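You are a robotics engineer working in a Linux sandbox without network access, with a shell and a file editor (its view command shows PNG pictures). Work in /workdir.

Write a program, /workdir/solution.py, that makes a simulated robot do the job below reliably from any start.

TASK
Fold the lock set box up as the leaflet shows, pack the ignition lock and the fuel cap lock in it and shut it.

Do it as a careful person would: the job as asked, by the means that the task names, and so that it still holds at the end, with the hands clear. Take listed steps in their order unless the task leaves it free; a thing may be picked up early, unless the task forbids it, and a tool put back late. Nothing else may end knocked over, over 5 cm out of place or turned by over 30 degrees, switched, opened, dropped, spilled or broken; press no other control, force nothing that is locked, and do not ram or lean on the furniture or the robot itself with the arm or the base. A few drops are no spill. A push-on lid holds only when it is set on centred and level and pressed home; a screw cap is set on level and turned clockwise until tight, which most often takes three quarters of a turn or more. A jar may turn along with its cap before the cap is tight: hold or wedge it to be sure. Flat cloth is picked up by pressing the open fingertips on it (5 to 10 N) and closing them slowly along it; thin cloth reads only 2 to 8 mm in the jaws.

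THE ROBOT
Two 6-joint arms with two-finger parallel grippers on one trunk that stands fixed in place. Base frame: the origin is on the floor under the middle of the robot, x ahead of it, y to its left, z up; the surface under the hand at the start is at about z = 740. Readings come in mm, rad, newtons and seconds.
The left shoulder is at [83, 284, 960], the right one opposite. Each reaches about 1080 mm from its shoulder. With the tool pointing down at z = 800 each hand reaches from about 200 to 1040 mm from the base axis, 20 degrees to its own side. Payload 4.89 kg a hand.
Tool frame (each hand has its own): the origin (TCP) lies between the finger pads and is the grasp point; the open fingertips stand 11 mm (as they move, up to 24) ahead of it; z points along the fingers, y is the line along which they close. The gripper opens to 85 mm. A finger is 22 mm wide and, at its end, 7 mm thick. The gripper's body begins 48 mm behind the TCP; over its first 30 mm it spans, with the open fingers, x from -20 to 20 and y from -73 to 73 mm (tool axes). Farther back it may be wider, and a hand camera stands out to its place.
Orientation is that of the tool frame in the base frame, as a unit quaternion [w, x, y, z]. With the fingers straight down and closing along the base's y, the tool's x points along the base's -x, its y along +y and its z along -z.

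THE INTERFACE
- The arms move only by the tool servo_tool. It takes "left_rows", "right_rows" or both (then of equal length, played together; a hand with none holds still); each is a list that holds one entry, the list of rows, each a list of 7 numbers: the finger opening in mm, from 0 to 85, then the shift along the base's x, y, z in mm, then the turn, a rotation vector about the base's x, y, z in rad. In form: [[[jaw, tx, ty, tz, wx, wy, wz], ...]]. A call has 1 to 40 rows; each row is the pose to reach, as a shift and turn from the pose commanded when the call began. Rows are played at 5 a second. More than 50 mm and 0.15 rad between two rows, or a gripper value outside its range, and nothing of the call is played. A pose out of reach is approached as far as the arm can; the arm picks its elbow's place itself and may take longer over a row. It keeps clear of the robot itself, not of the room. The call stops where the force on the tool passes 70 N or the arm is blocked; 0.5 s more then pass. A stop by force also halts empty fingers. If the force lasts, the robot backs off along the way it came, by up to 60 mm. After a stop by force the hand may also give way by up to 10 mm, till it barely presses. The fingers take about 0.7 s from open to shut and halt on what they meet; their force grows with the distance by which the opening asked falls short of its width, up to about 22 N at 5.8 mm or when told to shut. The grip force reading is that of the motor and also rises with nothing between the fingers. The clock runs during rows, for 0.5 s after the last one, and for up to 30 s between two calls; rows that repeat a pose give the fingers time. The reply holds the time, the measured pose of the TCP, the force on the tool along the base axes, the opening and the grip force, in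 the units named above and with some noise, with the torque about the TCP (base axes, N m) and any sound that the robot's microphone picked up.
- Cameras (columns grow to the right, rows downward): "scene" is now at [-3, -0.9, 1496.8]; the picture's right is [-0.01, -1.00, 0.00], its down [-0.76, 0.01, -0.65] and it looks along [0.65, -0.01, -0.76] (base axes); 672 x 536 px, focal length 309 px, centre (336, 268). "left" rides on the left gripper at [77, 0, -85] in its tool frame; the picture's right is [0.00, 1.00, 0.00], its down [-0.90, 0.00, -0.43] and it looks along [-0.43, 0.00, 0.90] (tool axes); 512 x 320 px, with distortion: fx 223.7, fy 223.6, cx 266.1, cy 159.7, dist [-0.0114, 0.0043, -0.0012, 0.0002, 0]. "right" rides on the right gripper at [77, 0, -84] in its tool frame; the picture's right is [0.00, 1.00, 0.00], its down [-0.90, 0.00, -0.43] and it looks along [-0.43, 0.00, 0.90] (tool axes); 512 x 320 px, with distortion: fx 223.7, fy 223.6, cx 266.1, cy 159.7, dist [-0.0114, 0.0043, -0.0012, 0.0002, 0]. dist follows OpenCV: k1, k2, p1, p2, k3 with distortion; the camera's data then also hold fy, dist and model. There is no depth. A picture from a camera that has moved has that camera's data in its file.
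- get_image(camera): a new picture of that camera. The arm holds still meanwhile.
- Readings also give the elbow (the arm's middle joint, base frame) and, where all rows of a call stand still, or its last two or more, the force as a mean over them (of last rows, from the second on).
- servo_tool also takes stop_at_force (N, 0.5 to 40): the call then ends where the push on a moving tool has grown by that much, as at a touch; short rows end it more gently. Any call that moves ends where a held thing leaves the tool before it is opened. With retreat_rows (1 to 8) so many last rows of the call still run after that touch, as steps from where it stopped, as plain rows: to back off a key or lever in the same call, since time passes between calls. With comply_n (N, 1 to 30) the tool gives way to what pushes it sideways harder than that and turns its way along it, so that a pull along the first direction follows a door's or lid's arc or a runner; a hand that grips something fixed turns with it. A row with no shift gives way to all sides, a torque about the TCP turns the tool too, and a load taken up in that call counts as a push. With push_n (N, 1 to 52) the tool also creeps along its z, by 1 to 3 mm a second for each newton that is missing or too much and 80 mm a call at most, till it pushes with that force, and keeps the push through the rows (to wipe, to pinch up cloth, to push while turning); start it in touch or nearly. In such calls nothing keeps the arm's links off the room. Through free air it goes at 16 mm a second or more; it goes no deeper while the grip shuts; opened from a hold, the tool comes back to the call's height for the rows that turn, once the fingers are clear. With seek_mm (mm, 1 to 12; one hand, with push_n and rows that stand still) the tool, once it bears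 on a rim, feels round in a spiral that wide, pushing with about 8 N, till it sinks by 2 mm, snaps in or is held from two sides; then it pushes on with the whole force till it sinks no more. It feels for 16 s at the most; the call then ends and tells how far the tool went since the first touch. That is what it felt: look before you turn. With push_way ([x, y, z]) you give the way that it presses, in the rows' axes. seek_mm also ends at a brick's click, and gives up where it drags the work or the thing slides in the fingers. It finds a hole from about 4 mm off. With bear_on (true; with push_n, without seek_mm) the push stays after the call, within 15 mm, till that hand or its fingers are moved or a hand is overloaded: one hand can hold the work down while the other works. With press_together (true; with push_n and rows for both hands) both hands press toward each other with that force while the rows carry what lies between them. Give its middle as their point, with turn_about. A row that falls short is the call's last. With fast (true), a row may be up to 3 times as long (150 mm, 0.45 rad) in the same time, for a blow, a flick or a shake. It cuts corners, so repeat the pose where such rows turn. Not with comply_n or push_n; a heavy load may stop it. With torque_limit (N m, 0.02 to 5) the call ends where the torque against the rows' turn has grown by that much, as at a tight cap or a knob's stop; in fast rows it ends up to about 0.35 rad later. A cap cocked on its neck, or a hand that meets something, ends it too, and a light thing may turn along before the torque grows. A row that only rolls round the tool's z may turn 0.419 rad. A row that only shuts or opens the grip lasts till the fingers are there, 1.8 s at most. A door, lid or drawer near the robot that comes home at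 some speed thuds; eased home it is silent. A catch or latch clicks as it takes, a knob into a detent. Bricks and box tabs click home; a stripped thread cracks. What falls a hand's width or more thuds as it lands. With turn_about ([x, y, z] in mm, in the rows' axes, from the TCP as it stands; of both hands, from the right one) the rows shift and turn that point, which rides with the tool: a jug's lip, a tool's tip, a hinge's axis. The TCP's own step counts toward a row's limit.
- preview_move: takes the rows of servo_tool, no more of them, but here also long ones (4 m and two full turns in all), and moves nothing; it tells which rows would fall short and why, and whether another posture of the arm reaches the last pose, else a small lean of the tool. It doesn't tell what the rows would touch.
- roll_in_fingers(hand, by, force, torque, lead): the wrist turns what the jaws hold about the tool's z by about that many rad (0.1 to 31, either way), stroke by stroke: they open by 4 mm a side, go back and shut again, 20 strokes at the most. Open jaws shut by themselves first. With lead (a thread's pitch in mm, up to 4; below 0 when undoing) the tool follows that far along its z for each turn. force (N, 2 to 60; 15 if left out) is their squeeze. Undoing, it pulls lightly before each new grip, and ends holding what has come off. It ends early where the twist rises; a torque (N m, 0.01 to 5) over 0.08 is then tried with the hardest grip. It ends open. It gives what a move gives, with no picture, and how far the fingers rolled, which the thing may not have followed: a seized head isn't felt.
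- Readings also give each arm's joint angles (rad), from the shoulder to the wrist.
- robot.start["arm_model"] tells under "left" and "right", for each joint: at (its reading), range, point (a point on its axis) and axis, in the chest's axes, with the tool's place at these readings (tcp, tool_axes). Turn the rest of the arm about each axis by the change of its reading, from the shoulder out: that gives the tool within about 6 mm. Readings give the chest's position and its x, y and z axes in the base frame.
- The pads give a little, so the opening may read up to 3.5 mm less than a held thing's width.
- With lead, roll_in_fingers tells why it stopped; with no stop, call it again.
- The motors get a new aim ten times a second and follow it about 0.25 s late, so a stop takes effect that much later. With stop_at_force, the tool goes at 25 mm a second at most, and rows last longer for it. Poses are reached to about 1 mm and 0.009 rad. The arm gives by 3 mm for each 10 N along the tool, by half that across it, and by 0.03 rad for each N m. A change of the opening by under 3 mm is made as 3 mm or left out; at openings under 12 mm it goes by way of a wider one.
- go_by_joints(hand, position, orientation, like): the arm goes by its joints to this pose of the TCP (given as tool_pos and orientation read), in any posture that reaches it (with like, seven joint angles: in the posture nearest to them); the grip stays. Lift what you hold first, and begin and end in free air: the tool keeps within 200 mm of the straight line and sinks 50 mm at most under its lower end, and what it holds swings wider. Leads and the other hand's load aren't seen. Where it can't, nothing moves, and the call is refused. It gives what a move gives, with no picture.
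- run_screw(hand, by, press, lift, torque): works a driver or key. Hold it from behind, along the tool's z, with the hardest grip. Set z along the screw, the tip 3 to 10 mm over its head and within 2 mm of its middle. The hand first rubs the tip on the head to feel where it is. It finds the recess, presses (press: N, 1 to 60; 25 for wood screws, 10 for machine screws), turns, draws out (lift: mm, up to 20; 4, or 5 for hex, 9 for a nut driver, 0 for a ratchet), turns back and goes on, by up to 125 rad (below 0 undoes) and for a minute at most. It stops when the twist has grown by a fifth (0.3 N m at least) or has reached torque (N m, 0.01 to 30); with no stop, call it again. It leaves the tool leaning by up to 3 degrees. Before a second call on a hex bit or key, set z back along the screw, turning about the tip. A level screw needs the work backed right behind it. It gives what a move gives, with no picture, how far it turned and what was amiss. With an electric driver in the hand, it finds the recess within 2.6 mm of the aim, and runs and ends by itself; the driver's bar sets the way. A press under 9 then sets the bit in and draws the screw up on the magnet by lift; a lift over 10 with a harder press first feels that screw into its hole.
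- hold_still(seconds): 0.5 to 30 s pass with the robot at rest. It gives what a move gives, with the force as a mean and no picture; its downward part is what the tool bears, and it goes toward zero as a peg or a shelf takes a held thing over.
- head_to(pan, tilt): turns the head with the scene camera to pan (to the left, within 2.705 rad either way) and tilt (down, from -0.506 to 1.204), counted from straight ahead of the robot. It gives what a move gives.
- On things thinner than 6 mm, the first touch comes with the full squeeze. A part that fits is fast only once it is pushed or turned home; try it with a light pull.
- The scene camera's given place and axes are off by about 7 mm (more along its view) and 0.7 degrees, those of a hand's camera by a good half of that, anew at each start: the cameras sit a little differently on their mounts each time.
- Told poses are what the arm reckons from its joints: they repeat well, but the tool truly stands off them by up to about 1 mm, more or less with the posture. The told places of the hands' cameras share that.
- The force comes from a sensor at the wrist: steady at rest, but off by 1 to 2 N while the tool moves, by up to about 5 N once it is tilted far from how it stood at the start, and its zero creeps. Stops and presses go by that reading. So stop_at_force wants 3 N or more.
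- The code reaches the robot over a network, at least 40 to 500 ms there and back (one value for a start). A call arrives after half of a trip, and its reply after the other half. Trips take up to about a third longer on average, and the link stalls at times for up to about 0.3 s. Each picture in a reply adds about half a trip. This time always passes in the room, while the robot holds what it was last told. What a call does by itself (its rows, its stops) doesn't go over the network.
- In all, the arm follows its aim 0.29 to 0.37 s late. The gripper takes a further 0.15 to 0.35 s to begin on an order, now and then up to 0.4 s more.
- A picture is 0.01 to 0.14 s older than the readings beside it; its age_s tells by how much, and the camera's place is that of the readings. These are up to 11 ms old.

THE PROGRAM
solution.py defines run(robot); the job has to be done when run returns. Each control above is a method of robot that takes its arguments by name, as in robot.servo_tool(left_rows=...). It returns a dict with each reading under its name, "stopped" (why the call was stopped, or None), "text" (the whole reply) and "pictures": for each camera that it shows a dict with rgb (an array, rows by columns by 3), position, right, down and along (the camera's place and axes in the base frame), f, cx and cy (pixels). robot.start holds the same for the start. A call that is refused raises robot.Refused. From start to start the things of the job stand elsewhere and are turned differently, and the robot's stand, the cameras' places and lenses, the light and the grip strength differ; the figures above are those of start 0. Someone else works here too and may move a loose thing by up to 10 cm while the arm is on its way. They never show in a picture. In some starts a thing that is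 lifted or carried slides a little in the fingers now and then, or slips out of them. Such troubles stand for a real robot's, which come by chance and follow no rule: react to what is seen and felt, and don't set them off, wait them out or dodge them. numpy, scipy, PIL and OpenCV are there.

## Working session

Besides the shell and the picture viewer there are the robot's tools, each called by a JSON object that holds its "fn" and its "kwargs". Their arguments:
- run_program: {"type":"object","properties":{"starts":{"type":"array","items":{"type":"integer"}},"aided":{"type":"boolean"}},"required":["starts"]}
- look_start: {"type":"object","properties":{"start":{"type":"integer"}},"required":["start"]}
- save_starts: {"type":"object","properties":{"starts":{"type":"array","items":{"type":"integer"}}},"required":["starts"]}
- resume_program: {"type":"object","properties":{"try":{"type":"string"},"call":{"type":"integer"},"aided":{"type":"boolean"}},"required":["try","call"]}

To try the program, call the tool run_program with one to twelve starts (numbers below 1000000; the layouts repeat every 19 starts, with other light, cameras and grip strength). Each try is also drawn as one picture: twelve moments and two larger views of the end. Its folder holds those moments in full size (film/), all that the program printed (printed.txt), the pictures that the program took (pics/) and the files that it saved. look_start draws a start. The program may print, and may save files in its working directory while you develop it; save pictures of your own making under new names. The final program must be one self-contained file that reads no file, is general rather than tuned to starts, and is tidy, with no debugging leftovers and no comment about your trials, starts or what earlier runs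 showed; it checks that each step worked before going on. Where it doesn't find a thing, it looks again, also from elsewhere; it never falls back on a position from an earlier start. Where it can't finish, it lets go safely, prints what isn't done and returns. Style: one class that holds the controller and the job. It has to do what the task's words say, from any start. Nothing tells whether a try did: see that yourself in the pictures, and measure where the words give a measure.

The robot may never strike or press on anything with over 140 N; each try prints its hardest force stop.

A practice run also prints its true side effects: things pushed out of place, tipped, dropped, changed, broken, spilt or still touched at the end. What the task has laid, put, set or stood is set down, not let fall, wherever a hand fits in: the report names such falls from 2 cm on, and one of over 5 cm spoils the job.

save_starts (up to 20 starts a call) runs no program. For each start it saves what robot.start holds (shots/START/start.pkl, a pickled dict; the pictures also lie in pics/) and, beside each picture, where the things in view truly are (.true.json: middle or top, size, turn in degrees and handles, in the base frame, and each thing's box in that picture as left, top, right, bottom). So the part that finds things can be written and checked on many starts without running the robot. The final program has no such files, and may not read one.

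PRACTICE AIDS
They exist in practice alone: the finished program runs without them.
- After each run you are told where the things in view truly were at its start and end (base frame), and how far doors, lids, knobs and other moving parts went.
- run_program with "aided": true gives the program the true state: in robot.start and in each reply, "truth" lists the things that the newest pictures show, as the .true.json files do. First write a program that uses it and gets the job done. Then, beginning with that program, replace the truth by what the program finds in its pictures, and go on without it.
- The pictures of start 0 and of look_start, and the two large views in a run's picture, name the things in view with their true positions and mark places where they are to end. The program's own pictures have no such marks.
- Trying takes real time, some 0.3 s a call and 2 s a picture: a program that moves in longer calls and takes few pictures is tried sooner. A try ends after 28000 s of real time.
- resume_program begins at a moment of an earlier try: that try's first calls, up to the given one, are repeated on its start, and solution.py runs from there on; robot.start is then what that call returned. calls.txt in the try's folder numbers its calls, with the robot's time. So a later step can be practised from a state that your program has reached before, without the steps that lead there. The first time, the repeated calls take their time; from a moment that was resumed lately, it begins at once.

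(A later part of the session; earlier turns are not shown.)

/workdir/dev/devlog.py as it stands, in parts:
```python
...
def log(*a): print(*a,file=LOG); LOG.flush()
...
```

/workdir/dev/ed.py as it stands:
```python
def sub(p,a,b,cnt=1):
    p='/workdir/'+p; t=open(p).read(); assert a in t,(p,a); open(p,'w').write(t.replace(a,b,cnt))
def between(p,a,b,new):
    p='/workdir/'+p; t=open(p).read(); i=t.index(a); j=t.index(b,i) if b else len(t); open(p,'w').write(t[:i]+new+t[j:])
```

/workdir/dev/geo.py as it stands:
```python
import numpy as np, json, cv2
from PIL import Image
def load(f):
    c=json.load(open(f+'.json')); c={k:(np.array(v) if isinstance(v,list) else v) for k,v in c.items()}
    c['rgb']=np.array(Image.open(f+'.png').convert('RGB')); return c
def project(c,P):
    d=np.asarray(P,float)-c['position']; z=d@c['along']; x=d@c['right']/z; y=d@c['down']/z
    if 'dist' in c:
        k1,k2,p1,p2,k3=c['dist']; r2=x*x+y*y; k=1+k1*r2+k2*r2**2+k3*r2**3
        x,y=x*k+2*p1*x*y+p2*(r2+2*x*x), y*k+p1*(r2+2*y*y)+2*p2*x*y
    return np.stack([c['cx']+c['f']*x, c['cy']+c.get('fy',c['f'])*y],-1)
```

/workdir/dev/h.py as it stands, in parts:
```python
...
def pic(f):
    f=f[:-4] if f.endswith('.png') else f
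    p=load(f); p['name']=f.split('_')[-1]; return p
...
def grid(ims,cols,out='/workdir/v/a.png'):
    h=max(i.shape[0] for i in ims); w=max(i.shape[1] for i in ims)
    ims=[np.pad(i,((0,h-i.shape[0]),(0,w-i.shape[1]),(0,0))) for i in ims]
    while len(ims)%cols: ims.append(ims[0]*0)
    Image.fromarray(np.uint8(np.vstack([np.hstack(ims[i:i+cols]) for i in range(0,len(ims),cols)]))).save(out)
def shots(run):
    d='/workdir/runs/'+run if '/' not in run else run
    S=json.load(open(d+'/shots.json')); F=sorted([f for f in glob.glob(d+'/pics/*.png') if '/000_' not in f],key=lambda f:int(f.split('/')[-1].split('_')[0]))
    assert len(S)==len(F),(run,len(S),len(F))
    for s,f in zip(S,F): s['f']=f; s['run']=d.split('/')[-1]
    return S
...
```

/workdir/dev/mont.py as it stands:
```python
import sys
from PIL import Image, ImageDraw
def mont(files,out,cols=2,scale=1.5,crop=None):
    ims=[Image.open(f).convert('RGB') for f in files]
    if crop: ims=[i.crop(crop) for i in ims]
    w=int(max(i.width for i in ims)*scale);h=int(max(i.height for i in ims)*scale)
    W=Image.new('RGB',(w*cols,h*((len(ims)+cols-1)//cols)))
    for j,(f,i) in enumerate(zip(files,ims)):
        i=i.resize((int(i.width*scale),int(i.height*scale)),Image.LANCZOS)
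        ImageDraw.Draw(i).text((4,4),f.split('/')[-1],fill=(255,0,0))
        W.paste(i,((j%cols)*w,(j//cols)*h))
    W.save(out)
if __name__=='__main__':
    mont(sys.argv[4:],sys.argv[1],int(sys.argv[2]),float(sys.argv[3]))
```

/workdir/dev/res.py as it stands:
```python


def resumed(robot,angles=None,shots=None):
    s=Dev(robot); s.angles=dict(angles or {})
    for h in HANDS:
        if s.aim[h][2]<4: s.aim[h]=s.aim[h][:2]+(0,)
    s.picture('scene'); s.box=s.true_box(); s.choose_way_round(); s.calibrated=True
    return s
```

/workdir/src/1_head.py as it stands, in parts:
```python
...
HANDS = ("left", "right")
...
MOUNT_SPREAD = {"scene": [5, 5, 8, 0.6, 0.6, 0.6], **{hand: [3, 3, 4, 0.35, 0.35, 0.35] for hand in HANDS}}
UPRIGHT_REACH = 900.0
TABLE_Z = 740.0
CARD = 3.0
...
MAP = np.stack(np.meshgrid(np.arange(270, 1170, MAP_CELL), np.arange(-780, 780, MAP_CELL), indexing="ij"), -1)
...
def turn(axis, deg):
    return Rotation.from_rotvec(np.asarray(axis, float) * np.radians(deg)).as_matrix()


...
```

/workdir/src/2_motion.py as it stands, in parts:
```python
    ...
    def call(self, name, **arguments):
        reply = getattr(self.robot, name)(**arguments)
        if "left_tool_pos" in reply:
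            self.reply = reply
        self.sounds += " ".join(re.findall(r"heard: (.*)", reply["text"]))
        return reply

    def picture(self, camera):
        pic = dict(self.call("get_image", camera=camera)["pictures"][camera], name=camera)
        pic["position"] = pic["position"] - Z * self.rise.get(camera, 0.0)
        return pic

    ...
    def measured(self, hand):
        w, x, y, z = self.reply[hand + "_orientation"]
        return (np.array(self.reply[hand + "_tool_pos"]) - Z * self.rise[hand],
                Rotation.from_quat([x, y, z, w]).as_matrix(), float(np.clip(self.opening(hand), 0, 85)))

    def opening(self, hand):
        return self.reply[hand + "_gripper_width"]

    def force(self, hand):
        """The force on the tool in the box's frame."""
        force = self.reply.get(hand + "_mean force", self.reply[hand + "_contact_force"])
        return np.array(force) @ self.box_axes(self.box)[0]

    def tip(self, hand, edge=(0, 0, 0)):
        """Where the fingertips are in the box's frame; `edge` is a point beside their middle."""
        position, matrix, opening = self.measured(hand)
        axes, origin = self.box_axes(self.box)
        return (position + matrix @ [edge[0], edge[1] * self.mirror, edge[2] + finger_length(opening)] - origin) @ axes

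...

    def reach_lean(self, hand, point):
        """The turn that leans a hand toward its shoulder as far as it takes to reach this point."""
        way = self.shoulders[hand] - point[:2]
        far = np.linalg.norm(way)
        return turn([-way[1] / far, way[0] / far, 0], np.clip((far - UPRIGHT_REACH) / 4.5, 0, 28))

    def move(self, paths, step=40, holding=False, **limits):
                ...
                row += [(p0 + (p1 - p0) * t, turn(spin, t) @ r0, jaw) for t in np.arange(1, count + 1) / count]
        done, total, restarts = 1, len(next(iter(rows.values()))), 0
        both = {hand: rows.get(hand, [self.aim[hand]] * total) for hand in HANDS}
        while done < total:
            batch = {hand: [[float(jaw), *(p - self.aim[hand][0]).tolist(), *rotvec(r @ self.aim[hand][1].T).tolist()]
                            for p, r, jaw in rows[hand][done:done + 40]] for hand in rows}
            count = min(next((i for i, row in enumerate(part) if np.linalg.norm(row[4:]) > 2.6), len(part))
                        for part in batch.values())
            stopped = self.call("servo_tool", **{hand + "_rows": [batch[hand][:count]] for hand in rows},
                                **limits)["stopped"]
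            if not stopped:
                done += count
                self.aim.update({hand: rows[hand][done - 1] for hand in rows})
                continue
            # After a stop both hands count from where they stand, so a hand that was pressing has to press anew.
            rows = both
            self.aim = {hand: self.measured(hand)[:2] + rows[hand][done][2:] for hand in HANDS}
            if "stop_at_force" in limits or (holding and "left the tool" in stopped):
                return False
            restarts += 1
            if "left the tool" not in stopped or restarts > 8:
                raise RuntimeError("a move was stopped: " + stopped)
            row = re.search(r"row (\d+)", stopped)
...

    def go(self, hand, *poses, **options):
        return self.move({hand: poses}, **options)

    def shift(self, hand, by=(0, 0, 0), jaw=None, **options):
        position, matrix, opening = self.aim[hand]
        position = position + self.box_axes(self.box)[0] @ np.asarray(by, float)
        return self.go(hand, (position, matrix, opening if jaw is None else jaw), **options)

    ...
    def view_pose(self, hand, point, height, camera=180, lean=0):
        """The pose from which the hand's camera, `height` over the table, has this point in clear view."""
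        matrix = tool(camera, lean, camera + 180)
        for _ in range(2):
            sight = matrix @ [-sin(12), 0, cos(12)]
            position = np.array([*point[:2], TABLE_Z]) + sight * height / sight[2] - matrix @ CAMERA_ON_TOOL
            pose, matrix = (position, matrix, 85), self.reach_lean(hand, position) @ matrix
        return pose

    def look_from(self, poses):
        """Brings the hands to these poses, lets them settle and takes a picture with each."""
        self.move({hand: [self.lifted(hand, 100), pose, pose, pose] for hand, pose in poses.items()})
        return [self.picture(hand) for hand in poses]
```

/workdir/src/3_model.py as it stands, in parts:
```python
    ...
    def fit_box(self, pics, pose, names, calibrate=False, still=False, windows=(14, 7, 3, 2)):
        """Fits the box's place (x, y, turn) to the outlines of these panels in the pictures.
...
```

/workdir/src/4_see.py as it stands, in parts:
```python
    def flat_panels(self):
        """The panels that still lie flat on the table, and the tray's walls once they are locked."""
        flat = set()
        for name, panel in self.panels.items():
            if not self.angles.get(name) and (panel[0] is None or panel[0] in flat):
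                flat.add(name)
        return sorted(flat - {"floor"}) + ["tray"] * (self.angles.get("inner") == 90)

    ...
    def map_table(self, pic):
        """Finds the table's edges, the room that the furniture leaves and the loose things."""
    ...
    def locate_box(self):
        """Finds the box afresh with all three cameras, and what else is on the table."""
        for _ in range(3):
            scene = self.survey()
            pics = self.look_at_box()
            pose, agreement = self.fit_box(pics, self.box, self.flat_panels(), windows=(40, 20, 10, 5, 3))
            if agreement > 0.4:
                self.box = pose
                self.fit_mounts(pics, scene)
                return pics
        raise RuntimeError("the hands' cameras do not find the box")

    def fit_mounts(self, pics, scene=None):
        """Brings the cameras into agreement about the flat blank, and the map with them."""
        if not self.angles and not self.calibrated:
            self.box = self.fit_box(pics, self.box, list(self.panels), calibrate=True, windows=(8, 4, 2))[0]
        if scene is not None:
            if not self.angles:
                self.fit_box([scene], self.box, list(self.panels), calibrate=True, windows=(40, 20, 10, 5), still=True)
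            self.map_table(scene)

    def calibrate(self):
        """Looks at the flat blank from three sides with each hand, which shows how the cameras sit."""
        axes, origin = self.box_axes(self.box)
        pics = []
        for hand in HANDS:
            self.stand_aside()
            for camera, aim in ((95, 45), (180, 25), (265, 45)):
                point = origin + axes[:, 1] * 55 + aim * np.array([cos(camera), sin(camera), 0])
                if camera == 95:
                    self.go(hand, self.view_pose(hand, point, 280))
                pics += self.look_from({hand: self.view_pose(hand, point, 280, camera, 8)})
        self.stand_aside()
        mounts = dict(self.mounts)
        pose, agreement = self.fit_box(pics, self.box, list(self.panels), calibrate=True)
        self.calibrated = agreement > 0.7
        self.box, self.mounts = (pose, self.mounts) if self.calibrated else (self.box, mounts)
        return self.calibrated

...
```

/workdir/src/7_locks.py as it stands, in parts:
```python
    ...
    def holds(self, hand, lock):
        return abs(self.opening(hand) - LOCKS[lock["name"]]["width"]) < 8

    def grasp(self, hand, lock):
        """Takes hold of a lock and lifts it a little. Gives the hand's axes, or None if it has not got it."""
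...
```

```bash
cd /workdir && for i in 0 1 2 4; do echo "== $i"; grep -E "measure_angle|DRIFT|STOP|short|heard" runs/033_start$i/log.txt | sed -E 's/^([0-9]+ [a-z_]+).*(STOP.{0,70}|heard.*|DRIFT.*|short.*).*/\1 \2/; s/ +# measure_angle//' | tr '\n' ';' | cut -c1-1200; echo; tail -3 runs/033_start$i/log.txt | head -1| cut -c1-200; done; cat runs/033_start5/log.txt | cut -c1-220 | head -12; tail -22 runs/033_start3/log.txt | cut -c1-200
```

```text
== 0
8 feel_table STOP stopped in row 19 (left hand): the force on the tool changed by as mu;12 feel_table STOP stopped in row 19 (right hand): the force on the tool changed by as m; 83 ('side-', np.float64(0.35)) ; 83 ('side+', np.float64(0.18)) ; 79 ('front ear+', np.float64(0.13)) ; 81 ('front ear-', np.float64(0.25)) ; 80 ('back ear+', np.float64(0.21)) ; 79 ('back ear-', np.float64(0.27)) ;138 press_tabs_home heard: click, click; 93 ('wing-', np.float64(0.24)) ; 94 ('wing+', np.float64(0.19)) ; 48 ('flap', np.float64(0.19)) ;203 set_down STOP stopped in row 22 (right hand): the force on the tool changed by as m;220 set_down STOP stopped in row 22 (left hand): the force on the tool changed by as mu;

263 stand_aside:240 box(2.2,-3.6,-0.3) 
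== 1
8 feel_table STOP stopped in row 20 (left hand): the force on the tool changed by as mu;12 feel_table STOP stopped in row 19 (right hand): the force on the tool changed by as m;24 set_down STOP stopped in row 7 (left hand): the force on the tool changed by as muc; 84 ('side-', np.float64(0.2)) ; 84 ('side+', np.float64(0.16)) ; 77 ('front ear+', np.float64(0.15)) ; 81 ('front ear-', np.float64(0.09)) ; 79 ('back ear+', np.float64(0.15)) ; 80 ('back ear-', np.float64(0.27)) ;158 press_tabs_home heard: click, click; 94 ('wing-', np.float64(0.46)) ; 93 ('wing+', np.float64(0.21)) ; 45 ('flap', np.float64(0.21)) ;221 set_down STOP stopped in row 22 (right hand): the force on the tool changed by as m;227 look_from short by 14.0 mm and 0.0 rad);228 look_from DRIFT left [-11.2 7.4 4.5] ign[578 57 760] fue[859 188 756];234 pack DRIFT left [-11.1 7.3 3.6] ign[578 57 760] fue[859 193 768];236 pack DRIFT left [-11.1 7.5 4.9] ign[578 57 760] fue[653 67 819];237 set_down STOP stopped in row 23 (left hand): the force on the tool changed by as mu;

280 stand_aside:240 box(2.6,-2.9,-0.2) 
== 2
8 feel_table STOP stopped in row 19 (left hand): the force on the tool changed by as mu;12 feel_table STOP stopped in row 20 (right hand): the force on the tool changed by as m;24 set_down STOP stopped in row 7 (left hand): the force on the tool changed by as muc; 84 ('side-', np.float64(0.15)) ; 83 ('side+', np.float64(0.1)) ; 79 ('front ear+', np.float64(0.06)) ; 81 ('front ear-', np.float64(0.06)) ; 78 ('back ear+', np.float64(0.08)) ; 80 ('back ear-', np.float64(0.14)) ;147 fold_front STOP stopped in row 17 (right hand): the held thing left the tool; the com;158 press_tabs_home heard: click, click; 95 ('wing-', np.float64(0.14)) ; 95 ('wing+', np.float64(0.09)) ; 45 ('flap', np.float64(0.09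)) ;220 set_down STOP stopped in row 22 (right hand): the force on the tool changed by as m;229 grasp STOP stopped in row 9 (left hand): the force on the tool changed by as muc;244 set_down STOP stopped in row 22 (left hand): the force on the tool changed by as mu;

287 stand_aside:240 box(2.8,-1.2,-0.0) 
== 4
8 feel_table STOP stopped in row 19 (left hand): the force on the tool changed by as mu;12 feel_table STOP stopped in row 20 (right hand): the force on the tool changed by as m; 84 ('side-', np.float64(0.22)) ; 84 ('side+', np.float64(0.1)) ; 79 ('front ear+', np.float64(0.12)) ; 80 ('front ear-', np.float64(0.15)) ; 80 ('back ear+', np.float64(0.09)) ; 81 ('back ear-', np.float64(0.22)) ;129 fold_front STOP stopped in row 17 (left hand): the held thing left the tool; the comm;140 press_tabs_home heard: click, click; 94 ('wing-', np.float64(0.16)) ; 96 ('wing+', np.float64(0.19)) ; 48 ('flap', np.float64(0.19)) ;203 set_down STOP stopped in row 22 (right hand): the force on the tool changed by as m;219 set_down STOP stopped in row 22 (left hand): the force on the tool changed by as mu;

262 stand_aside:240 box(0.7,-1.4,-0.0) 
1 stand_aside:240<survey box(2.0,6.0,27.0) 
2 survey:509<locate_box box(2.0,6.0,27.0) 
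3 survey:510<locate_box PIC scene box(2.0,6.0,27.0) ign[724 -413 757] fue[917 188 756]
   # fit_box [[700.7, 2.7, 27.1], 0.87]  
   # map_table None [{'middle': [727.7, -407.6], 'length': 112.61, 'heading': 12.89}, {'middle': [923.7, 184.1], 'length': 54.83, 'heading': 22.94}] 543.0
4 look_from:253<look_at_box box(3.0,2.6,-0.1) 
5 look_from:254<look_at_box PIC left box(3.0,2.6,-0.1) ign[724 -413 757] fue[917 188 756]
6 look_from:254<look_at_box PIC right box(3.0,2.6,-0.1) ign[724 -413 757] fue[917 188 756]
   # fit_box [[704.0, 9.2, 28.4], 0.3]  
7 stand_aside:240<survey box(2.7,2.4,-0.1) 
8 survey:509<locate_box box(2.7,2.4,-0.1) 
9 survey:510<locate_box PIC scene box(2.7,2.4,-0.1) ign[724 -413 757] fue[917 188 756]
257 look_from:254<examine PIC left box(-0.4,-2.1,-0.7) F=89 I=92 Lb=85 Ls=89 Lw=95 Rb=82 Rf=90 Rs=89 Rw=95 T=87 DRIFT left [0.9 0.4 -35.2] ign[626 46 760] fue[855 232 756]
   # see_lock {'middle': [627.5, 41.7], 'length': 104.21, 'heading': -50.96, 'name': 'ignition lock'}  
258 stand_aside:240<survey_quietly box(-1.0,-2.3,-1.0) 
259 survey_quietly:1057<pack PIC scene box(-1.0,-2.3,-1.0) DRIFT left [0.4 0.2 -35.6] ign[626 46 760] fue[855 232 756]
   # map_table None [{'middle': [630.5, 32.4], 'length': 85.43, 'heading': -39.22}, {'middle': [856.9, 232.1], 'length': 59.35, 'heading': 18.19}] 489.0
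260 stand_aside:240<pack box(-1.0,-2.3,-1.0) 
261 look_from:253<examine F[238. -196.2 119. ]f[-1 0 1]w85 box(-0.6,-2.1,-0.8) F=89 I=92 Lb=85 Ls=89 Lw=95 Rb=82 Rf=90 Rs=89 T=87
262 look_from:254<examine PIC left box(-0.6,-2.1,-0.8) F=89 I=92 Lb=85 Ls=89 Lw=95 Rb=82 Rf=90 Rs=89 T=87 DRIFT left [1. 0.3 -35.4] ign[626 46 760] fue[855 232 756]
   # see_lock {'middle': [846.1, 191.0], 'length': 133.18, 'heading': 67.62, 'name': 'ignition lock'}  
263 look_from:253<examine box(-0.6,-2.1,-0.8) F=89 I=92 Lb=85 Ls=89 Lw=95 Rb=82 Rf=90 Rs=89 T=87
264 look_from:254<examine PIC left box(-0.6,-2.1,-0.8) F=89 I=92 Lb=85 Ls=89 Lw=95 Rb=82 Rf=90 Rs=89 T=87 DRIFT left [0.8 0.2 -35.1] ign[626 46 760] fue[855 232 756]
   # see_lock {'middle': [857.1, 229.7], 'length': 60.45, 'heading': -91.64, 'name': 'fuel cap lock'}  
265 look_from:253<examine F[238. -194. 119.1]f[0 0 0]w85 box(-0.6,-2.1,-0.8) F=89 I=92 Lb=85 Ls=89 Lw=95 Rb=82 Rf=90 Rs=89 T=87
266 look_from:254<examine PIC left box(-0.6,-2.1,-0.8) F=89 I=92 Lb=85 Ls=89 Lw=95 Rb=82 Rf=90 Rs=89 T=87 DRIFT left [0.6 0.5 -35.3] ign[626 46 760] fue[855 232 756]
   # see_lock {'middle': [845.2, 191.5], 'length': 133.52, 'heading': 69.43, 'name': 'ignition lock'}  
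267 stand_aside:240<pack box(-1.0,-2.3,-1.0) 
268 look_from:253<examine F[18.9 11.6 119.1]f[0 1 0]w85 box(-0.4,-2.1,-0.7) F=89 I=92 Lb=85 Ls=89 Lw=95 Rb=82 Rf=90 Rs=89 Rw=95 T=87
269 look_from:254<examine PIC left box(-0.4,-2.1,-0.7) F=89 I=92 Lb=85 Ls=89 Lw=95 Rb=82 Rf=90 Rs=89 Rw=95 T=87 DRIFT left [1. -0. -35.3] ign[626 46 760] fue[855 232 756]
   # see_lock {'middle': [627.0, 42.0], 'length': 104.38, 'heading': -50.99, 'name': 'ignition lock'}  
270 stand_aside:240 box(-1.0,-2.3,-1.0) 
time 605.4
271 PIC scene box(-1.0,-2.3,-1.0) DRIFT left [0.5 0.1 -35.6] ign[626 46 760] fue[855 232 756]
```

```bash
cd /workdir && grep -nE "short|STOP|DRIFT" runs/033_start3/log.txt | sed -E "s/ (Lf|Rf|Lb|Rb|Ls|Rs|Lw|Rw|F|I|T)=-?[0-9]+//g" | cut -c1-260 | head -12; sed -n '/^226 /,/^238 /p' runs/033_start1/log.txt | sed -E "s/ (Lf|Rf|Lb|Rb|Ls|Rs|Lw|Rw|F|I|T)=-?[0-9]+//g" | cut -c1-260;  sed -n '/^222 /,/^236 /p' runs/033_start2/log.txt | sed -E "s/ (Lf|Rf|Lb|Rb|Ls|Rs|Lw|Rw|F|I|T)=-?[0-9]+//g" | cut -c1-220; P=runs/033_start5/pics; ls $P | grep png | head; python3 dev/mont.py v/a.png 2 1.3 $(ls $P/*_left.png | sed -n 2p) $(ls $P/*_right.png | sed -n 2p)
```

```text
14:8 feel_table:616<lay_out_blank L[212.4 -18.2 -0. ]f[0 0 1]w0 box(-0.0,-3.2,-0.4) STOP stopped in row 19 (left hand): the force on the tool changed by as much as was asked; the commanded pose now l
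18:12 feel_table:616<lay_out_blank F[-214.3 94.3 0.1]f[0 -1 1]w0 box(-0.0,-3.2,-0.4) STOP stopped in row 19 (right hand): the force on the tool changed by as much as was asked; the commanded pose now 
33:24 set_down:1007<park L[393.8 164.2 22.8]f[-1 0 1]w26 box(-0.2,-3.1,-0.3) STOP stopped in row 3 (right hand): the force on the tool changed by as much as was asked; the commanded pose now l
186:148 let_go:814<fold_front L[-0.1 46.3 8.5]f[0 -1 0]w0 F[41. -58.8 33.4]f[-1 -3 12]w26 box(-0.2,-0.8,-0.4) STOP stopped in row 1 (left hand): the held thing left the tool; the commanded pose is now the measured one
205:167 look_from:254<look_at_box PIC left box(-1.3,0.3,-0.4) DRIFT left [0.2 -0.5 -3.5] ign[592 -380 757] fue[855 232 756]
206:168 look_from:254<look_at_box PIC right box(-1.3,0.3,-0.4) DRIFT left [0.2 -0.5 -3.5] ign[592 -380 757] fue[855 232 756]
245:203 look_from:254<look_at_box PIC left box(-1.8,-3.3,-0.3) Fl=50 DRIFT left [-0.4 -0.2 -4.1] ign[592 -380 757] fue[855 232 756]
246:204 look_from:254<look_at_box PIC right box(-1.8,-3.3,-0.3) Fl=50 DRIFT left [-0.4 -0.2 -4.1] ign[592 -380 757] fue[855 232 756]
252:206 survey_quietly:1057<pack PIC scene box(-1.0,-2.3,-1.0) DRIFT left [-0.3 -1. -3.8] ign[592 -380 757] fue[855 232 756]
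256:209 look_from:254<examine PIC right box(-0.6,-2.2,-0.7) Fl=50 DRIFT left [0.1 -0.5 -4. ] ign[592 -380 757] fue[855 232 756]
263:215 pack:1046 PIC right box(-0.5,-2.1,-0.7) Fl=50 DRIFT left [0. -0.5 -4. ] ign[585 -374 770] fue[855 232 756]
266:218 pack:1050 PIC right box(-0.4,-2.1,-0.7) DRIFT left [0. -0.4 -4. ] ign[626 46 819] fue[855 232 756]
226 stand_aside:240<pack box(1.7,-0.9,-0.2) 
227 look_from:253<examine box(1.5,-0.9,-0.2) | left hand out of reach, approached as far as the arm can: row 16 (row 16: joint 3 at its end (1 is at the shoulder); short by 14.0 mm and 0.0 rad)
228 look_from:254<examine PIC left box(1.5,-0.9,-0.2) DRIFT left [-11.2 7.4 4.5] ign[578 57 760] fue[859 188 756]
   # see_lock {'middle': [858.4, 185.6], 'length': 57.01, 'heading': 78.02, 'name': 'fuel cap lock'}  
229 grasp:981<pack F[241.3 -130. 56.3]f[0 0 1]w80 box(1.5,-0.9,-0.2)
230 grasp:982<pack F[241.6 -129.8 20.4]f[0 0 0]w80 box(1.5,-0.9,-0.2)
231 grasp:983<pack F[241.7 -129.7 13.9]f[0 1 0]w56 box(1.5,-0.9,-0.2)
232 grasp:984<pack F[241.7 -129.7 13.9]f[0 0 0]w56 box(1.5,-0.9,-0.2)
233 grasp:985<pack F[241.6 -129.9 25.7]f[0 0 -2]w56 box(1.5,-0.9,-0.2)
234 pack:1046 PIC left box(1.5,-0.9,-0.2) DRIFT left [-11.1 7.3 3.6] ign[578 57 760] fue[859 193 768]
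235 carry:1002<pack F[35. -5.6 77. ]f[0 0 -2]w56 box(1.5,-1.0,-0.2)
236 pack:1050 PIC left box(1.5,-1.0,-0.2) DRIFT left [-11.1 7.5 4.9] ign[578 57 760] fue[653 67 819]
237 set_down:1007<pack F[35.4 -5.2 17.1]f[0 0 -1]w56 box(1.5,-1.0,-0.2) STOP stopped in row 23 (left hand): the force on the tool changed by as much as was asked; the commanded pose now l
238 set_down:1011<pack F[35.5 -5.2 19.6]f[0 0 0]w66 box(1.5,-1.0,-0.2)
222 set_down:1012<pack F[-29.9 2.2 106.3]f[-1 -1 0]w40 box(2.1,-0.3,0.0)
223 stand_aside:240<survey_quietly box(1.9,-0.4,-0.0) 
224 survey_quietly:1057<pack PIC scene box(1.9,-0.4,-0.0) ign[633 -64 760] fue[745 325 756]
   # map_table None [{'middle': [627.8, -65.4], 'length': 84.56, 'heading': 47.07}, {'middle': [752.8, 323.3], 'length': 63.72, 'heading': 28.38}] 495.0
225 stand_aside:240<pack box(1.9,-0.4,-0.0) 
226 look_from:253<examine box(2.2,-0.4,0.1) Fl=51
227 look_from:254<examine PIC left box(2.2,-0.4,0.1) Fl=51 ign[633 -64 760] fue[745 325 756]
   # see_lock {'middle': [743.6, 326.1], 'length': 57.63, 'heading': 72.66, 'name': 'fuel cap lock'}  
228 grasp:981<pack L[83.5 393.9 52.6]f[0 0 0]w80 box(2.2,-0.4,0.1) Fl=51
229 grasp:982<pack L[83.8 393.9 29.6]f[1 2 1]w80 box(2.2,-0.4,0.1) Fl=51 STOP stopped in row 9 (left hand): the force on the tool changed by as much as was asked; the commanded pose now li
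230 grasp:989<pack L[83.2 393.5 116.6]f[1 0 0]w80 box(2.2,-0.4,0.1) Fl=51
231 stand_aside:240<survey_quietly box(1.9,-0.4,-0.0) 
232 survey_quietly:1057<pack PIC scene box(1.9,-0.4,-0.0) ign[633 -64 760] fue[751 257 756]
   # map_table None [{'middle': [627.9, -65.5], 'length': 84.67, 'heading': 47.43}, {'middle': [759.3, 255.4], 'length': 64.09, 'heading': 22.25}] 495.0
233 stand_aside:240<pack box(1.9,-0.4,-0.0) 
234 look_from:253<examine box(2.2,-0.4,0.1) Fl=51
235 look_from:254<examine PIC left box(2.2,-0.4,0.1) Fl=51 ign[633 -64 760] fue[751 257 756]
   # see_lock {'middle': [750.0, 258.6], 'length': 58.13, 'heading': 75.61, 'name': 'fuel cap lock'}  
236 grasp:981<pack L[90.1 325.7 51.6]f[1 1 0]w80 box(2.2,-0.4,0.1) Fl=51
000_left.png
000_right.png
000_scene.png
003_scene.png
005_left.png
007_right.png
010_scene.png
012_left.png
013_right.png
017_scene.png
```

View /workdir/v/a.png

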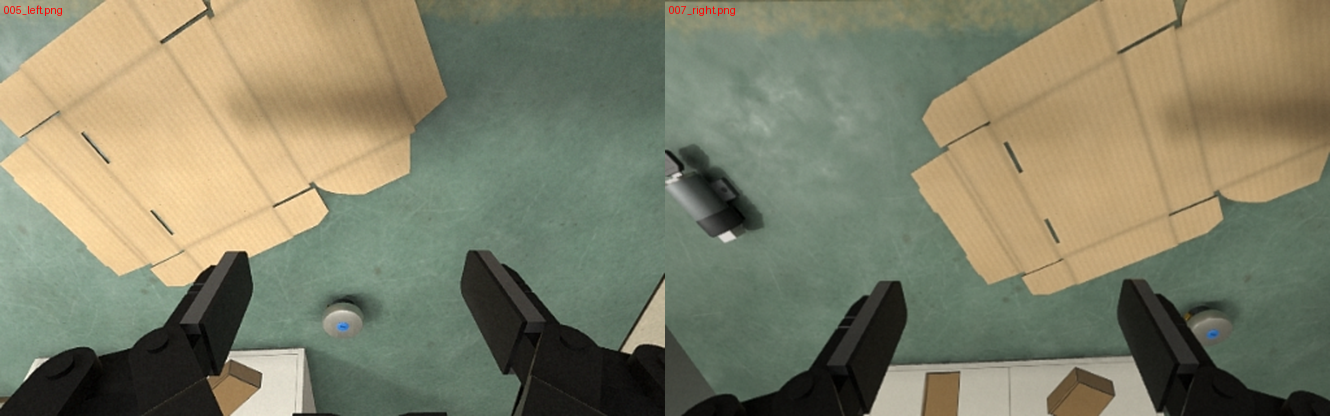

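```bash
cd /workdir && f(){ sed -n "/^$2 /,/^$3 /p" runs/$1/log.txt | sed -E "s/ (Lf|Rf|Lb|Rb|Ls|Rs|Lw|Rw|F)=-?[0-9]+//g; s/ box\([^)]*\)//" | cut -c1-330; }; f 033_start3 145 150; f 033_start3 219 232; f 033_start3 22 26
```

```text
145 fold_front:865 L[0.8 45.4 4.7]f[0 -1 22]w0 F[39.9 -76.8 68.8]f[0 -2 0]w56 I=20 T=20
146 fold_front:866 L[0.8 45.4 4.7]f[2 -2 21]w0 F[39.8 -52.5 38.6]f[-7 3 20]w40 I=94 T=26
147 fold_front:867 L[0.8 45.4 4.7]f[2 -3 21]w0 F[39.8 -53.5 33. ]f[-5 18 25]w38 I=104 T=29
148 let_go:814<fold_front L[-0.1 46.3 8.5]f[0 -1 0]w0 F[41. -58.8 33.4]f[-1 -3 12]w26 I=108 T=34 STOP stopped in row 1 (left hand): the held thing left the tool; the commanded pose is now the measured one
149 let_go:814<fold_front L[1. 61.1 110.4]f[0 -2 -1]w0 F[42.1 -60.8 22.9]f[2 2 14]w20 I=113 T=44
150 fold_front:869 L[1.3 60.7 110.4]f[0 -2 -1]w0 F[40.7 -65.3 16.4]f[1 -1 4]w11 I=122 T=54
219 set_down:1007<pack L[-28.9 2.9 12.4]f[0 -1 -2]w30 I=92 T=87 STOP stopped in row 22 (right hand): the force on the tool changed by as much as was asked; the commanded pose now 
220 set_down:1011<pack L[-28.9 3.1 13.6]f[0 -1 0]w40 I=92 T=87
221 set_down:1012<pack L[-29.1 3.3 108.8]f[0 0 -1]w40 I=92 T=87
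222 stand_aside:240<survey_quietly 
223 survey_quietly:1057<pack PIC scene ign[626 46 760] fue[855 232 756]
   # map_table None [{'middle': [628.4, 33.4], 'length': 90.08, 'heading': -41.32}, {'middle': [857.0, 231.7], 'length': 60.09, 'heading': 7.14}] 489.0
224 stand_aside:240<pack 
225 look_from:253<examine I=92 T=87
226 look_from:254<examine PIC left I=92 T=87 ign[626 46 760] fue[855 232 756]
   # see_lock None  
227 look_from:253<examine I=92 T=87 | left hand out of reach, approached as far as the arm can: row 3 (row 3: joint 3 at its end (1 is at the shoulder); short by 35.0 mm and 0.0 rad)
228 look_from:254<examine PIC left I=92 T=87 DRIFT left [1.5 0.7 -35. ] ign[626 46 760] fue[855 232 756]
   # see_lock None  
229 look_from:253<examine F[237.9 -196.1 119.4]f[0 0 -1]w85 I=92 T=87
230 look_from:254<examine PIC left I=92 T=87 DRIFT left [0.8 0.6 -35. ] ign[626 46 760] fue[855 232 756]
   # see_lock {'middle': [845.9, 191.2], 'length': 134.25, 'heading': 71.21, 'name': 'ignition lock'}  
231 stand_aside:240<pack 
232 look_from:253<examine F[16.4 10.2 118.5]f[0 1 0]w85 I=92 T=87
22 grasp:985<park L[341.3 131.3 22.1]f[0 0 -2]w30 
23 carry:1002<park L[393.6 164.1 22.8]f[-2 -1 3]w26 
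24 set_down:1007<park L[393.8 164.2 22.8]f[-1 0 1]w26 STOP stopped in row 3 (right hand): the force on the tool changed by as much as was asked; the commanded pose now l
25 set_down:1009<park L[393.8 164.2 22.9]f[0 0 0]w26 
26 stand_aside:240<survey 
```

```bash
cd /workdir && python3 - <<'E'
exec(open('/workdir/dev/h.py').read())
S=shots('033_start3')
for s in S:
    if s['n']<30 and s['locks'].get('ignition lock'): print(s['n'],s['locks']['ignition lock'])
g=[s for s in S if s['n'] in (226,228,230,264)]
grid([cv2.resize(pic(s['f'])['rgb'],None,fx=1.5,fy=1.5) for s in g],2)
A=json.load(open('start0/arm.json')) if os.path.exists('start0/arm.json') else None
import pickle
f=sorted(glob.glob('shots/*/start.pkl'))[0]; st=pickle.load(open(f,'rb')); print(st['arm_model']['left'])
E
sed -n 19,30p runs/033_start3/calls.txt
```

```text
3 {'name': 'ignition lock', 'centre': [607.0, -321.0, 757.0], 'size': [106.0, 52.0, 34.0], 'yaw': 24.0, 'tilt': 0, 'foot_top_z': [740.0, 774.0]}
5 {'name': 'ignition lock', 'centre': [607.0, -321.0, 757.0], 'size': [106.0, 52.0, 34.0], 'yaw': 24.0, 'tilt': 0, 'foot_top_z': [740.0, 774.0]}
6 {'name': 'ignition lock', 'centre': [607.0, -321.0, 757.0], 'size': [106.0, 52.0, 34.0], 'yaw': 24.0, 'tilt': 0, 'foot_top_z': [740.0, 774.0]}
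17 {'name': 'ignition lock', 'centre': [607.0, -321.0, 757.0], 'size': [106.0, 52.0, 34.0], 'yaw': 24.0, 'tilt': 0, 'foot_top_z': [740.0, 774.0]}
28 {'name': 'ignition lock', 'centre': [592.0, -380.0, 757.0], 'size': [106.0, 52.0, 34.0], 'yaw': 23.0, 'tilt': 0, 'foot_top_z': [740.0, 774.0]}
{'at': [-0.1686, 0.28466, 0.0, 1.40848, 1.69262, 1.57045, -0.16877], 'range': [[-2.96706, 2.96706], [-1.65806, 1.95477], [0.0, 0.0], [0.03491, 2.86234], [-1.15192, 4.76475], [-2.96706, 2.96706], [-3.05433, 3.05433]], 'point': [[60.0, 420.0, 0.0], [83.2, 284.0, 0.0], [83.2, 284.0, 0.0], [178.8, 433.1, 407.9], [562.4, 498.4, 360.1], [583.7, 373.2, 360.1], [682.2, 389.9, 260.0]], 'axis': [[0.0, 0.0, -1.0], [-0.1677, 0.9858, 0.0], [0.0, 0.0, 0.0], [-0.1677, 0.9858, 0.0], [0.1677, -0.9858, 0.0], [0.9858, 0.1677, -0.0006], [0.0005, 0.0004, 1.0]], 'slides': [False, False, False, False, False, False, False], 'tcp': [682.2, 389.9, 118.0], 'tool_axes': [[-1.0, 0.0002, 0.0005], [0.0002, 1.0, -0.0004], [-0.0005, -0.0004, -1.0]]}
19 40.6 s servo_tool
20 42.1 s servo_tool
21 43.2 s hold_still
22 44.6 s servo_tool
23 47.8 s servo_tool
24 48.9 s servo_tool
25 49.9 s servo_tool
26 52.6 s servo_tool
27 53.7 s head_to
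28 53.8 s get_image
29 58.5 s servo_tool
30 58.5 s get_image
```

View /workdir/v/a.png

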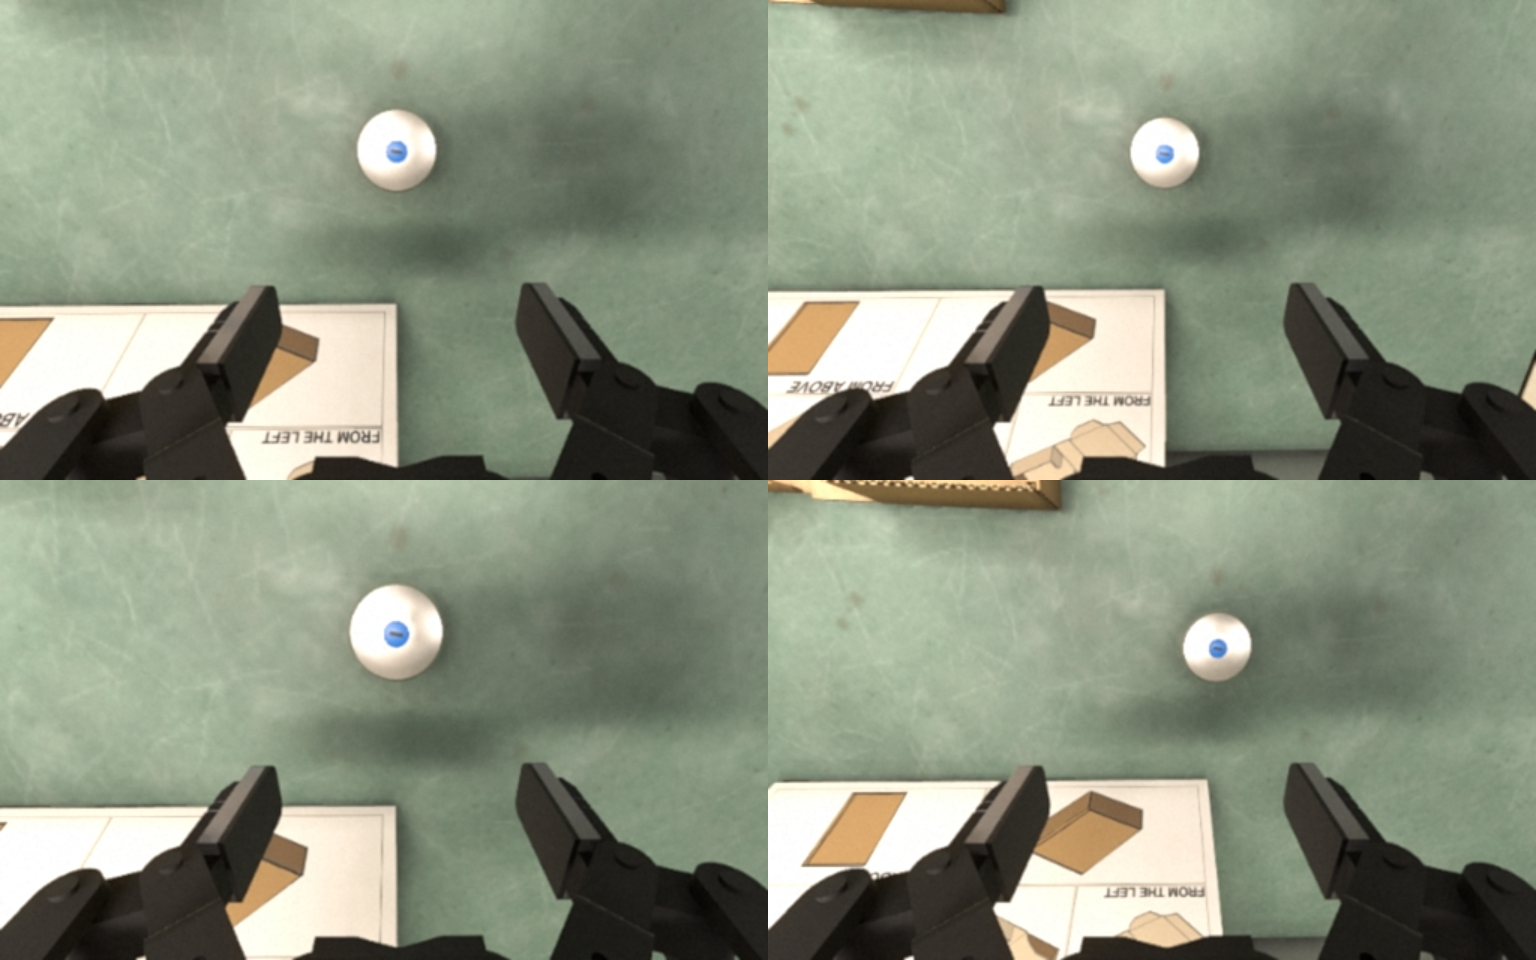

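```bash
cd /workdir && python3 - <<'E'
exec(open('dev/ed.py').read())
m='src/2_motion.py'
sub(m,'''            stopped = self.call("servo_tool", **{hand + "_rows": [batch[hand][:count]] for hand in rows},
                                **limits)["stopped"]
            if not stopped:
                done += count
                self.aim.update({hand: rows[hand][done - 1] for hand in rows})
                continue
''','''            reply = self.call("servo_tool", **{hand + "_rows": [batch[hand][:count]] for hand in rows}, **limits)
            stopped = reply["stopped"]
            if not stopped:
                done += count
                for hand in rows:
                    self.aim[hand] = rows[hand][done - 1]
                    if hand + " hand out of reach" in reply["text"]:
                        self.settle_aim(hand)
                continue
''')
sub(m,'''    def go(self, hand''','''    def settle_aim(self, hand):
        """Counts from where a free hand stands if it has not come to the pose it was sent to."""
        if np.linalg.norm(self.measured(hand)[0] - self.aim[hand][0]) > 2:
            self.aim[hand] = self.measured(hand)[:2] + self.aim[hand][2:]

    def go(self, hand''')
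sub(m,'''        return [self.picture(hand) for hand in poses]''','''        pics = [self.picture(hand) for hand in poses]
        for hand in HANDS:
            self.settle_aim(hand)
        return pics''')
sub(m,'''        far = np.linalg.norm(way)
        return turn([-way[1] / far, way[0] / far, 0], np.clip((far - UPRIGHT_REACH) / 4.5, 0, 28))''','''        far = np.linalg.norm(way)
        beyond = far - UPRIGHT_REACH + height ** 2 / 1600
        return turn([-way[1] / far, way[0] / far, 0], np.clip(beyond / 4.5, 0, 28))''')
sub(m,'''def reach_lean(self, hand, point):
        """The turn that leans a hand toward its shoulder as far as it takes to reach this point."""''','''def reach_lean(self, hand, point, height=0):
        """The turn that leans a hand toward its shoulder as far as it takes to reach this high over a point."""''')
sub(m,"self.reach_lean(hand, position) @ matrix","self.reach_lean(hand, position - WRIST * matrix[:, 2], height - 60) @ matrix")
sub('src/1_head.py',"UPRIGHT_REACH = 900.0\n","WRIST = 242.0\nUPRIGHT_REACH = 900.0\n")
v='src/4_see.py'
sub(v,'''            pose, agreement = self.fit_box(pics, self.box, self.flat_panels(), windows=(40, 20, 10, 5, 3))
            if agreement > 0.4:
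                self.box = pose
                self.fit_mounts(pics, scene)
                return pics
''','''            pose = self.fit_box(pics, self.box, self.flat_panels(), windows=(40, 20, 10))[0]
            mounts = dict(self.mounts)
            pose, agreement = self.fit_box(pics, pose, self.flat_panels(), not self.calibrated, windows=(8, 4, 2))
            if agreement > 0.45:
                self.box = pose
                if not self.angles:
                    self.fit_box([scene], pose, list(self.panels), calibrate=True, still=True, windows=(40, 20, 10, 5))
                self.map_table(scene)
                return pics
            self.mounts = mounts
''')
between(v,'    def fit_mounts','    def calibrate','')
E
cat > dev/exp.py <<'E'
def run(robot):
    s=resumed(robot); hand='right'; s.table_edge=495; s.floor_room=np.full(MAP.shape[:2],500.); name='ignition lock'
    def T(tag):
        t=s.truth[name]; p=s.measured(hand)[0]
        log(f"  >> {tag} t={s.reply['time']:.1f} rel={(np.array(t['centre'])-p).round(0)} z={t['foot_top_z']} yaw={t['yaw']} tilt={t['tilt']} w={s.opening(hand):.1f} g={s.reply[hand+'_grip_force']:.1f} f={s.force(hand).round(1)}")
    s.picture(hand)
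    for k in range(5):
        t=s.truth[name]; lock=dict(name=name,middle=np.array(t['centre'][:2]),heading=t['yaw'])
        m=s.grasp(hand,lock); T('grasped')
        if m is None: s.picture(hand); continue
        s.shift(hand,(0,0,20 if k<3 else 50),holding=True); T('up')
        for j in range(6):
            s.shift(hand,(40*(-1)**j,0,0),step=20,holding=True); T('move')
            if not s.holds(hand,lock): break
        s.shift(hand,(0,0,4-s.tip(hand)[2]),step=3,stop_at_force=4.5,holding=True); T('down')
        s.shift(hand,jaw=60); s.shift(hand,(0,0,90)); s.picture(hand); T('free')
E
./mk "dev/res.py dev/exp.py"
```

```text
1261 solution.py
```

{"fn": "resume_program", "kwargs": {"try": "033_start3", "call": 17, "aided": true}}

```text
start 3: the program ran to its end; ended at 146 s after 72 calls; force stops 0; side effects: none; picture: runs/034_start3/film.png
truly, at the start (base frame, mm): lock set box middle [649.0, 43.0, 741.0], turned 104.0 degrees; ignition lock middle [607.0, -321.0, 757.0], turned 24.0 degrees; lock set box inside top [647.0, 43.0, 743.0], turned 104.0 degrees; fuel cap lock middle [855.0, 232.0, 756.0], turned -100.0 degrees; lock set box left lid wing middle [497.0, -104.0, 741.0], turned to 0.0 degrees (shut 90.0, open 0.0); lock set box left back ear middle [588.0, -92.0, 741.0], turned to 0.0 degrees (shut 90.0, open 0.0); lock set box left side middle [678.0, -69.0, 741.0], turned to -0.0 degrees (shut 90.0, open 0.0); lock set box lid middle [473.0, -2.0, 741.0], turned to -0.0 degrees (shut 90.0, open 0.0); lock set box back wall middle [559.0, 20.0, 741.0], turned to 0.0 degrees (shut 90.0, open 0.0); lock set box lid flap middle [392.0, -23.0, 741.0], turned to -0.0 degrees (shut 90.0, open 0.0); lock set box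 left front ear middle [770.0, -45.0, 741.0], turned to -0.0 degrees (shut 90.0, open 0.0); lock set box right lid wing middle [444.0, 99.0, 741.0], turned to 0.0 degrees (shut 90.0, open 0.0); lock set box right back ear middle [530.0, 132.0, 741.0], turned to 0.0 degrees (shut 90.0, open 0.0); lock set box front wall middle [739.0, 66.0, 741.0], turned to -0.0 degrees (shut 90.0, open 0.0)
truly, at the end (base frame, mm): lock set box middle [649.0, 43.0, 741.0], turned 104.0 degrees; ignition lock middle [567.0, -301.0, 757.0], turned 18.0 degrees; lock set box inside top [647.0, 43.0, 743.0], turned 104.0 degrees; fuel cap lock middle [855.0, 232.0, 756.0], turned -100.0 degrees; lock set box left lid wing middle [497.0, -104.0, 741.0], turned to 0.0 degrees (shut 90.0, open 0.0); lock set box left back ear middle [588.0, -92.0, 741.0], turned to 0.0 degrees (shut 90.0, open 0.0); lock set box left side middle [678.0, -69.0, 741.0], turned to -0.0 degrees (shut 90.0, open 0.0); lock set box lid middle [473.0, -2.0, 741.0], turned to -0.0 degrees (shut 90.0, open 0.0); lock set box back wall middle [559.0, 20.0, 741.0], turned to 0.0 degrees (shut 90.0, open 0.0); lock set box left front ear middle [770.0, -45.0, 741.0], turned to -0.0 degrees (shut 90.0, open 0.0); lock set box lid flap middle [392.0, -23.0, 741.0], turned to -0.0 degrees (shut 90.0, open 0.0); lock set box front wall middle [739.0, 66.0, 741.0], turned to -0.0 degrees (shut 90.0, open 0.0); lock set box right lid wing middle [444.0, 99.0, 741.0], turned to 0.0 degrees (shut 90.0, open 0.0); lock set box wall top middle [766.0, 73.0, 741.0], turned to 0.0 degrees (shut 90.0, open 0.0)
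truly, parts that move: lock set box left lid wing turns from 90 (shut) to 0 (open) degrees: 0 at the start, 0 to 0 on the way, 0 at the end; lock set box left back ear turns from 90 (shut) to 0 (open) degrees: 0 at the start, 0 to 0 on the way, 0 at the end; lock set box left side turns from 90 (shut) to 0 (open) degrees: -0 at the start, -0 to -0 on the way, -0 at the end; lock set box lid turns from 90 (shut) to 0 (open) degrees: -0 at the start, -0 to -0 on the way, -0 at the end; lock set box back wall turns from 90 (shut) to 0 (open) degrees: 0 at the start, 0 to 0 on the way, 0 at the end; lock set box lid flap turns from 90 (shut) to 0 (open) degrees: -0 at the start, -0 to -0 on the way, -0 at the end; lock set box left front ear turns from 90 (shut) to 0 (open) degrees: -0 at the start, -0 to -0 on the way, -0 at the end; lock set box right lid wing turns from 90 (shut) to 0 (open) degrees: 0 at the start, 0 to 0 on the way, 0 at the end
```

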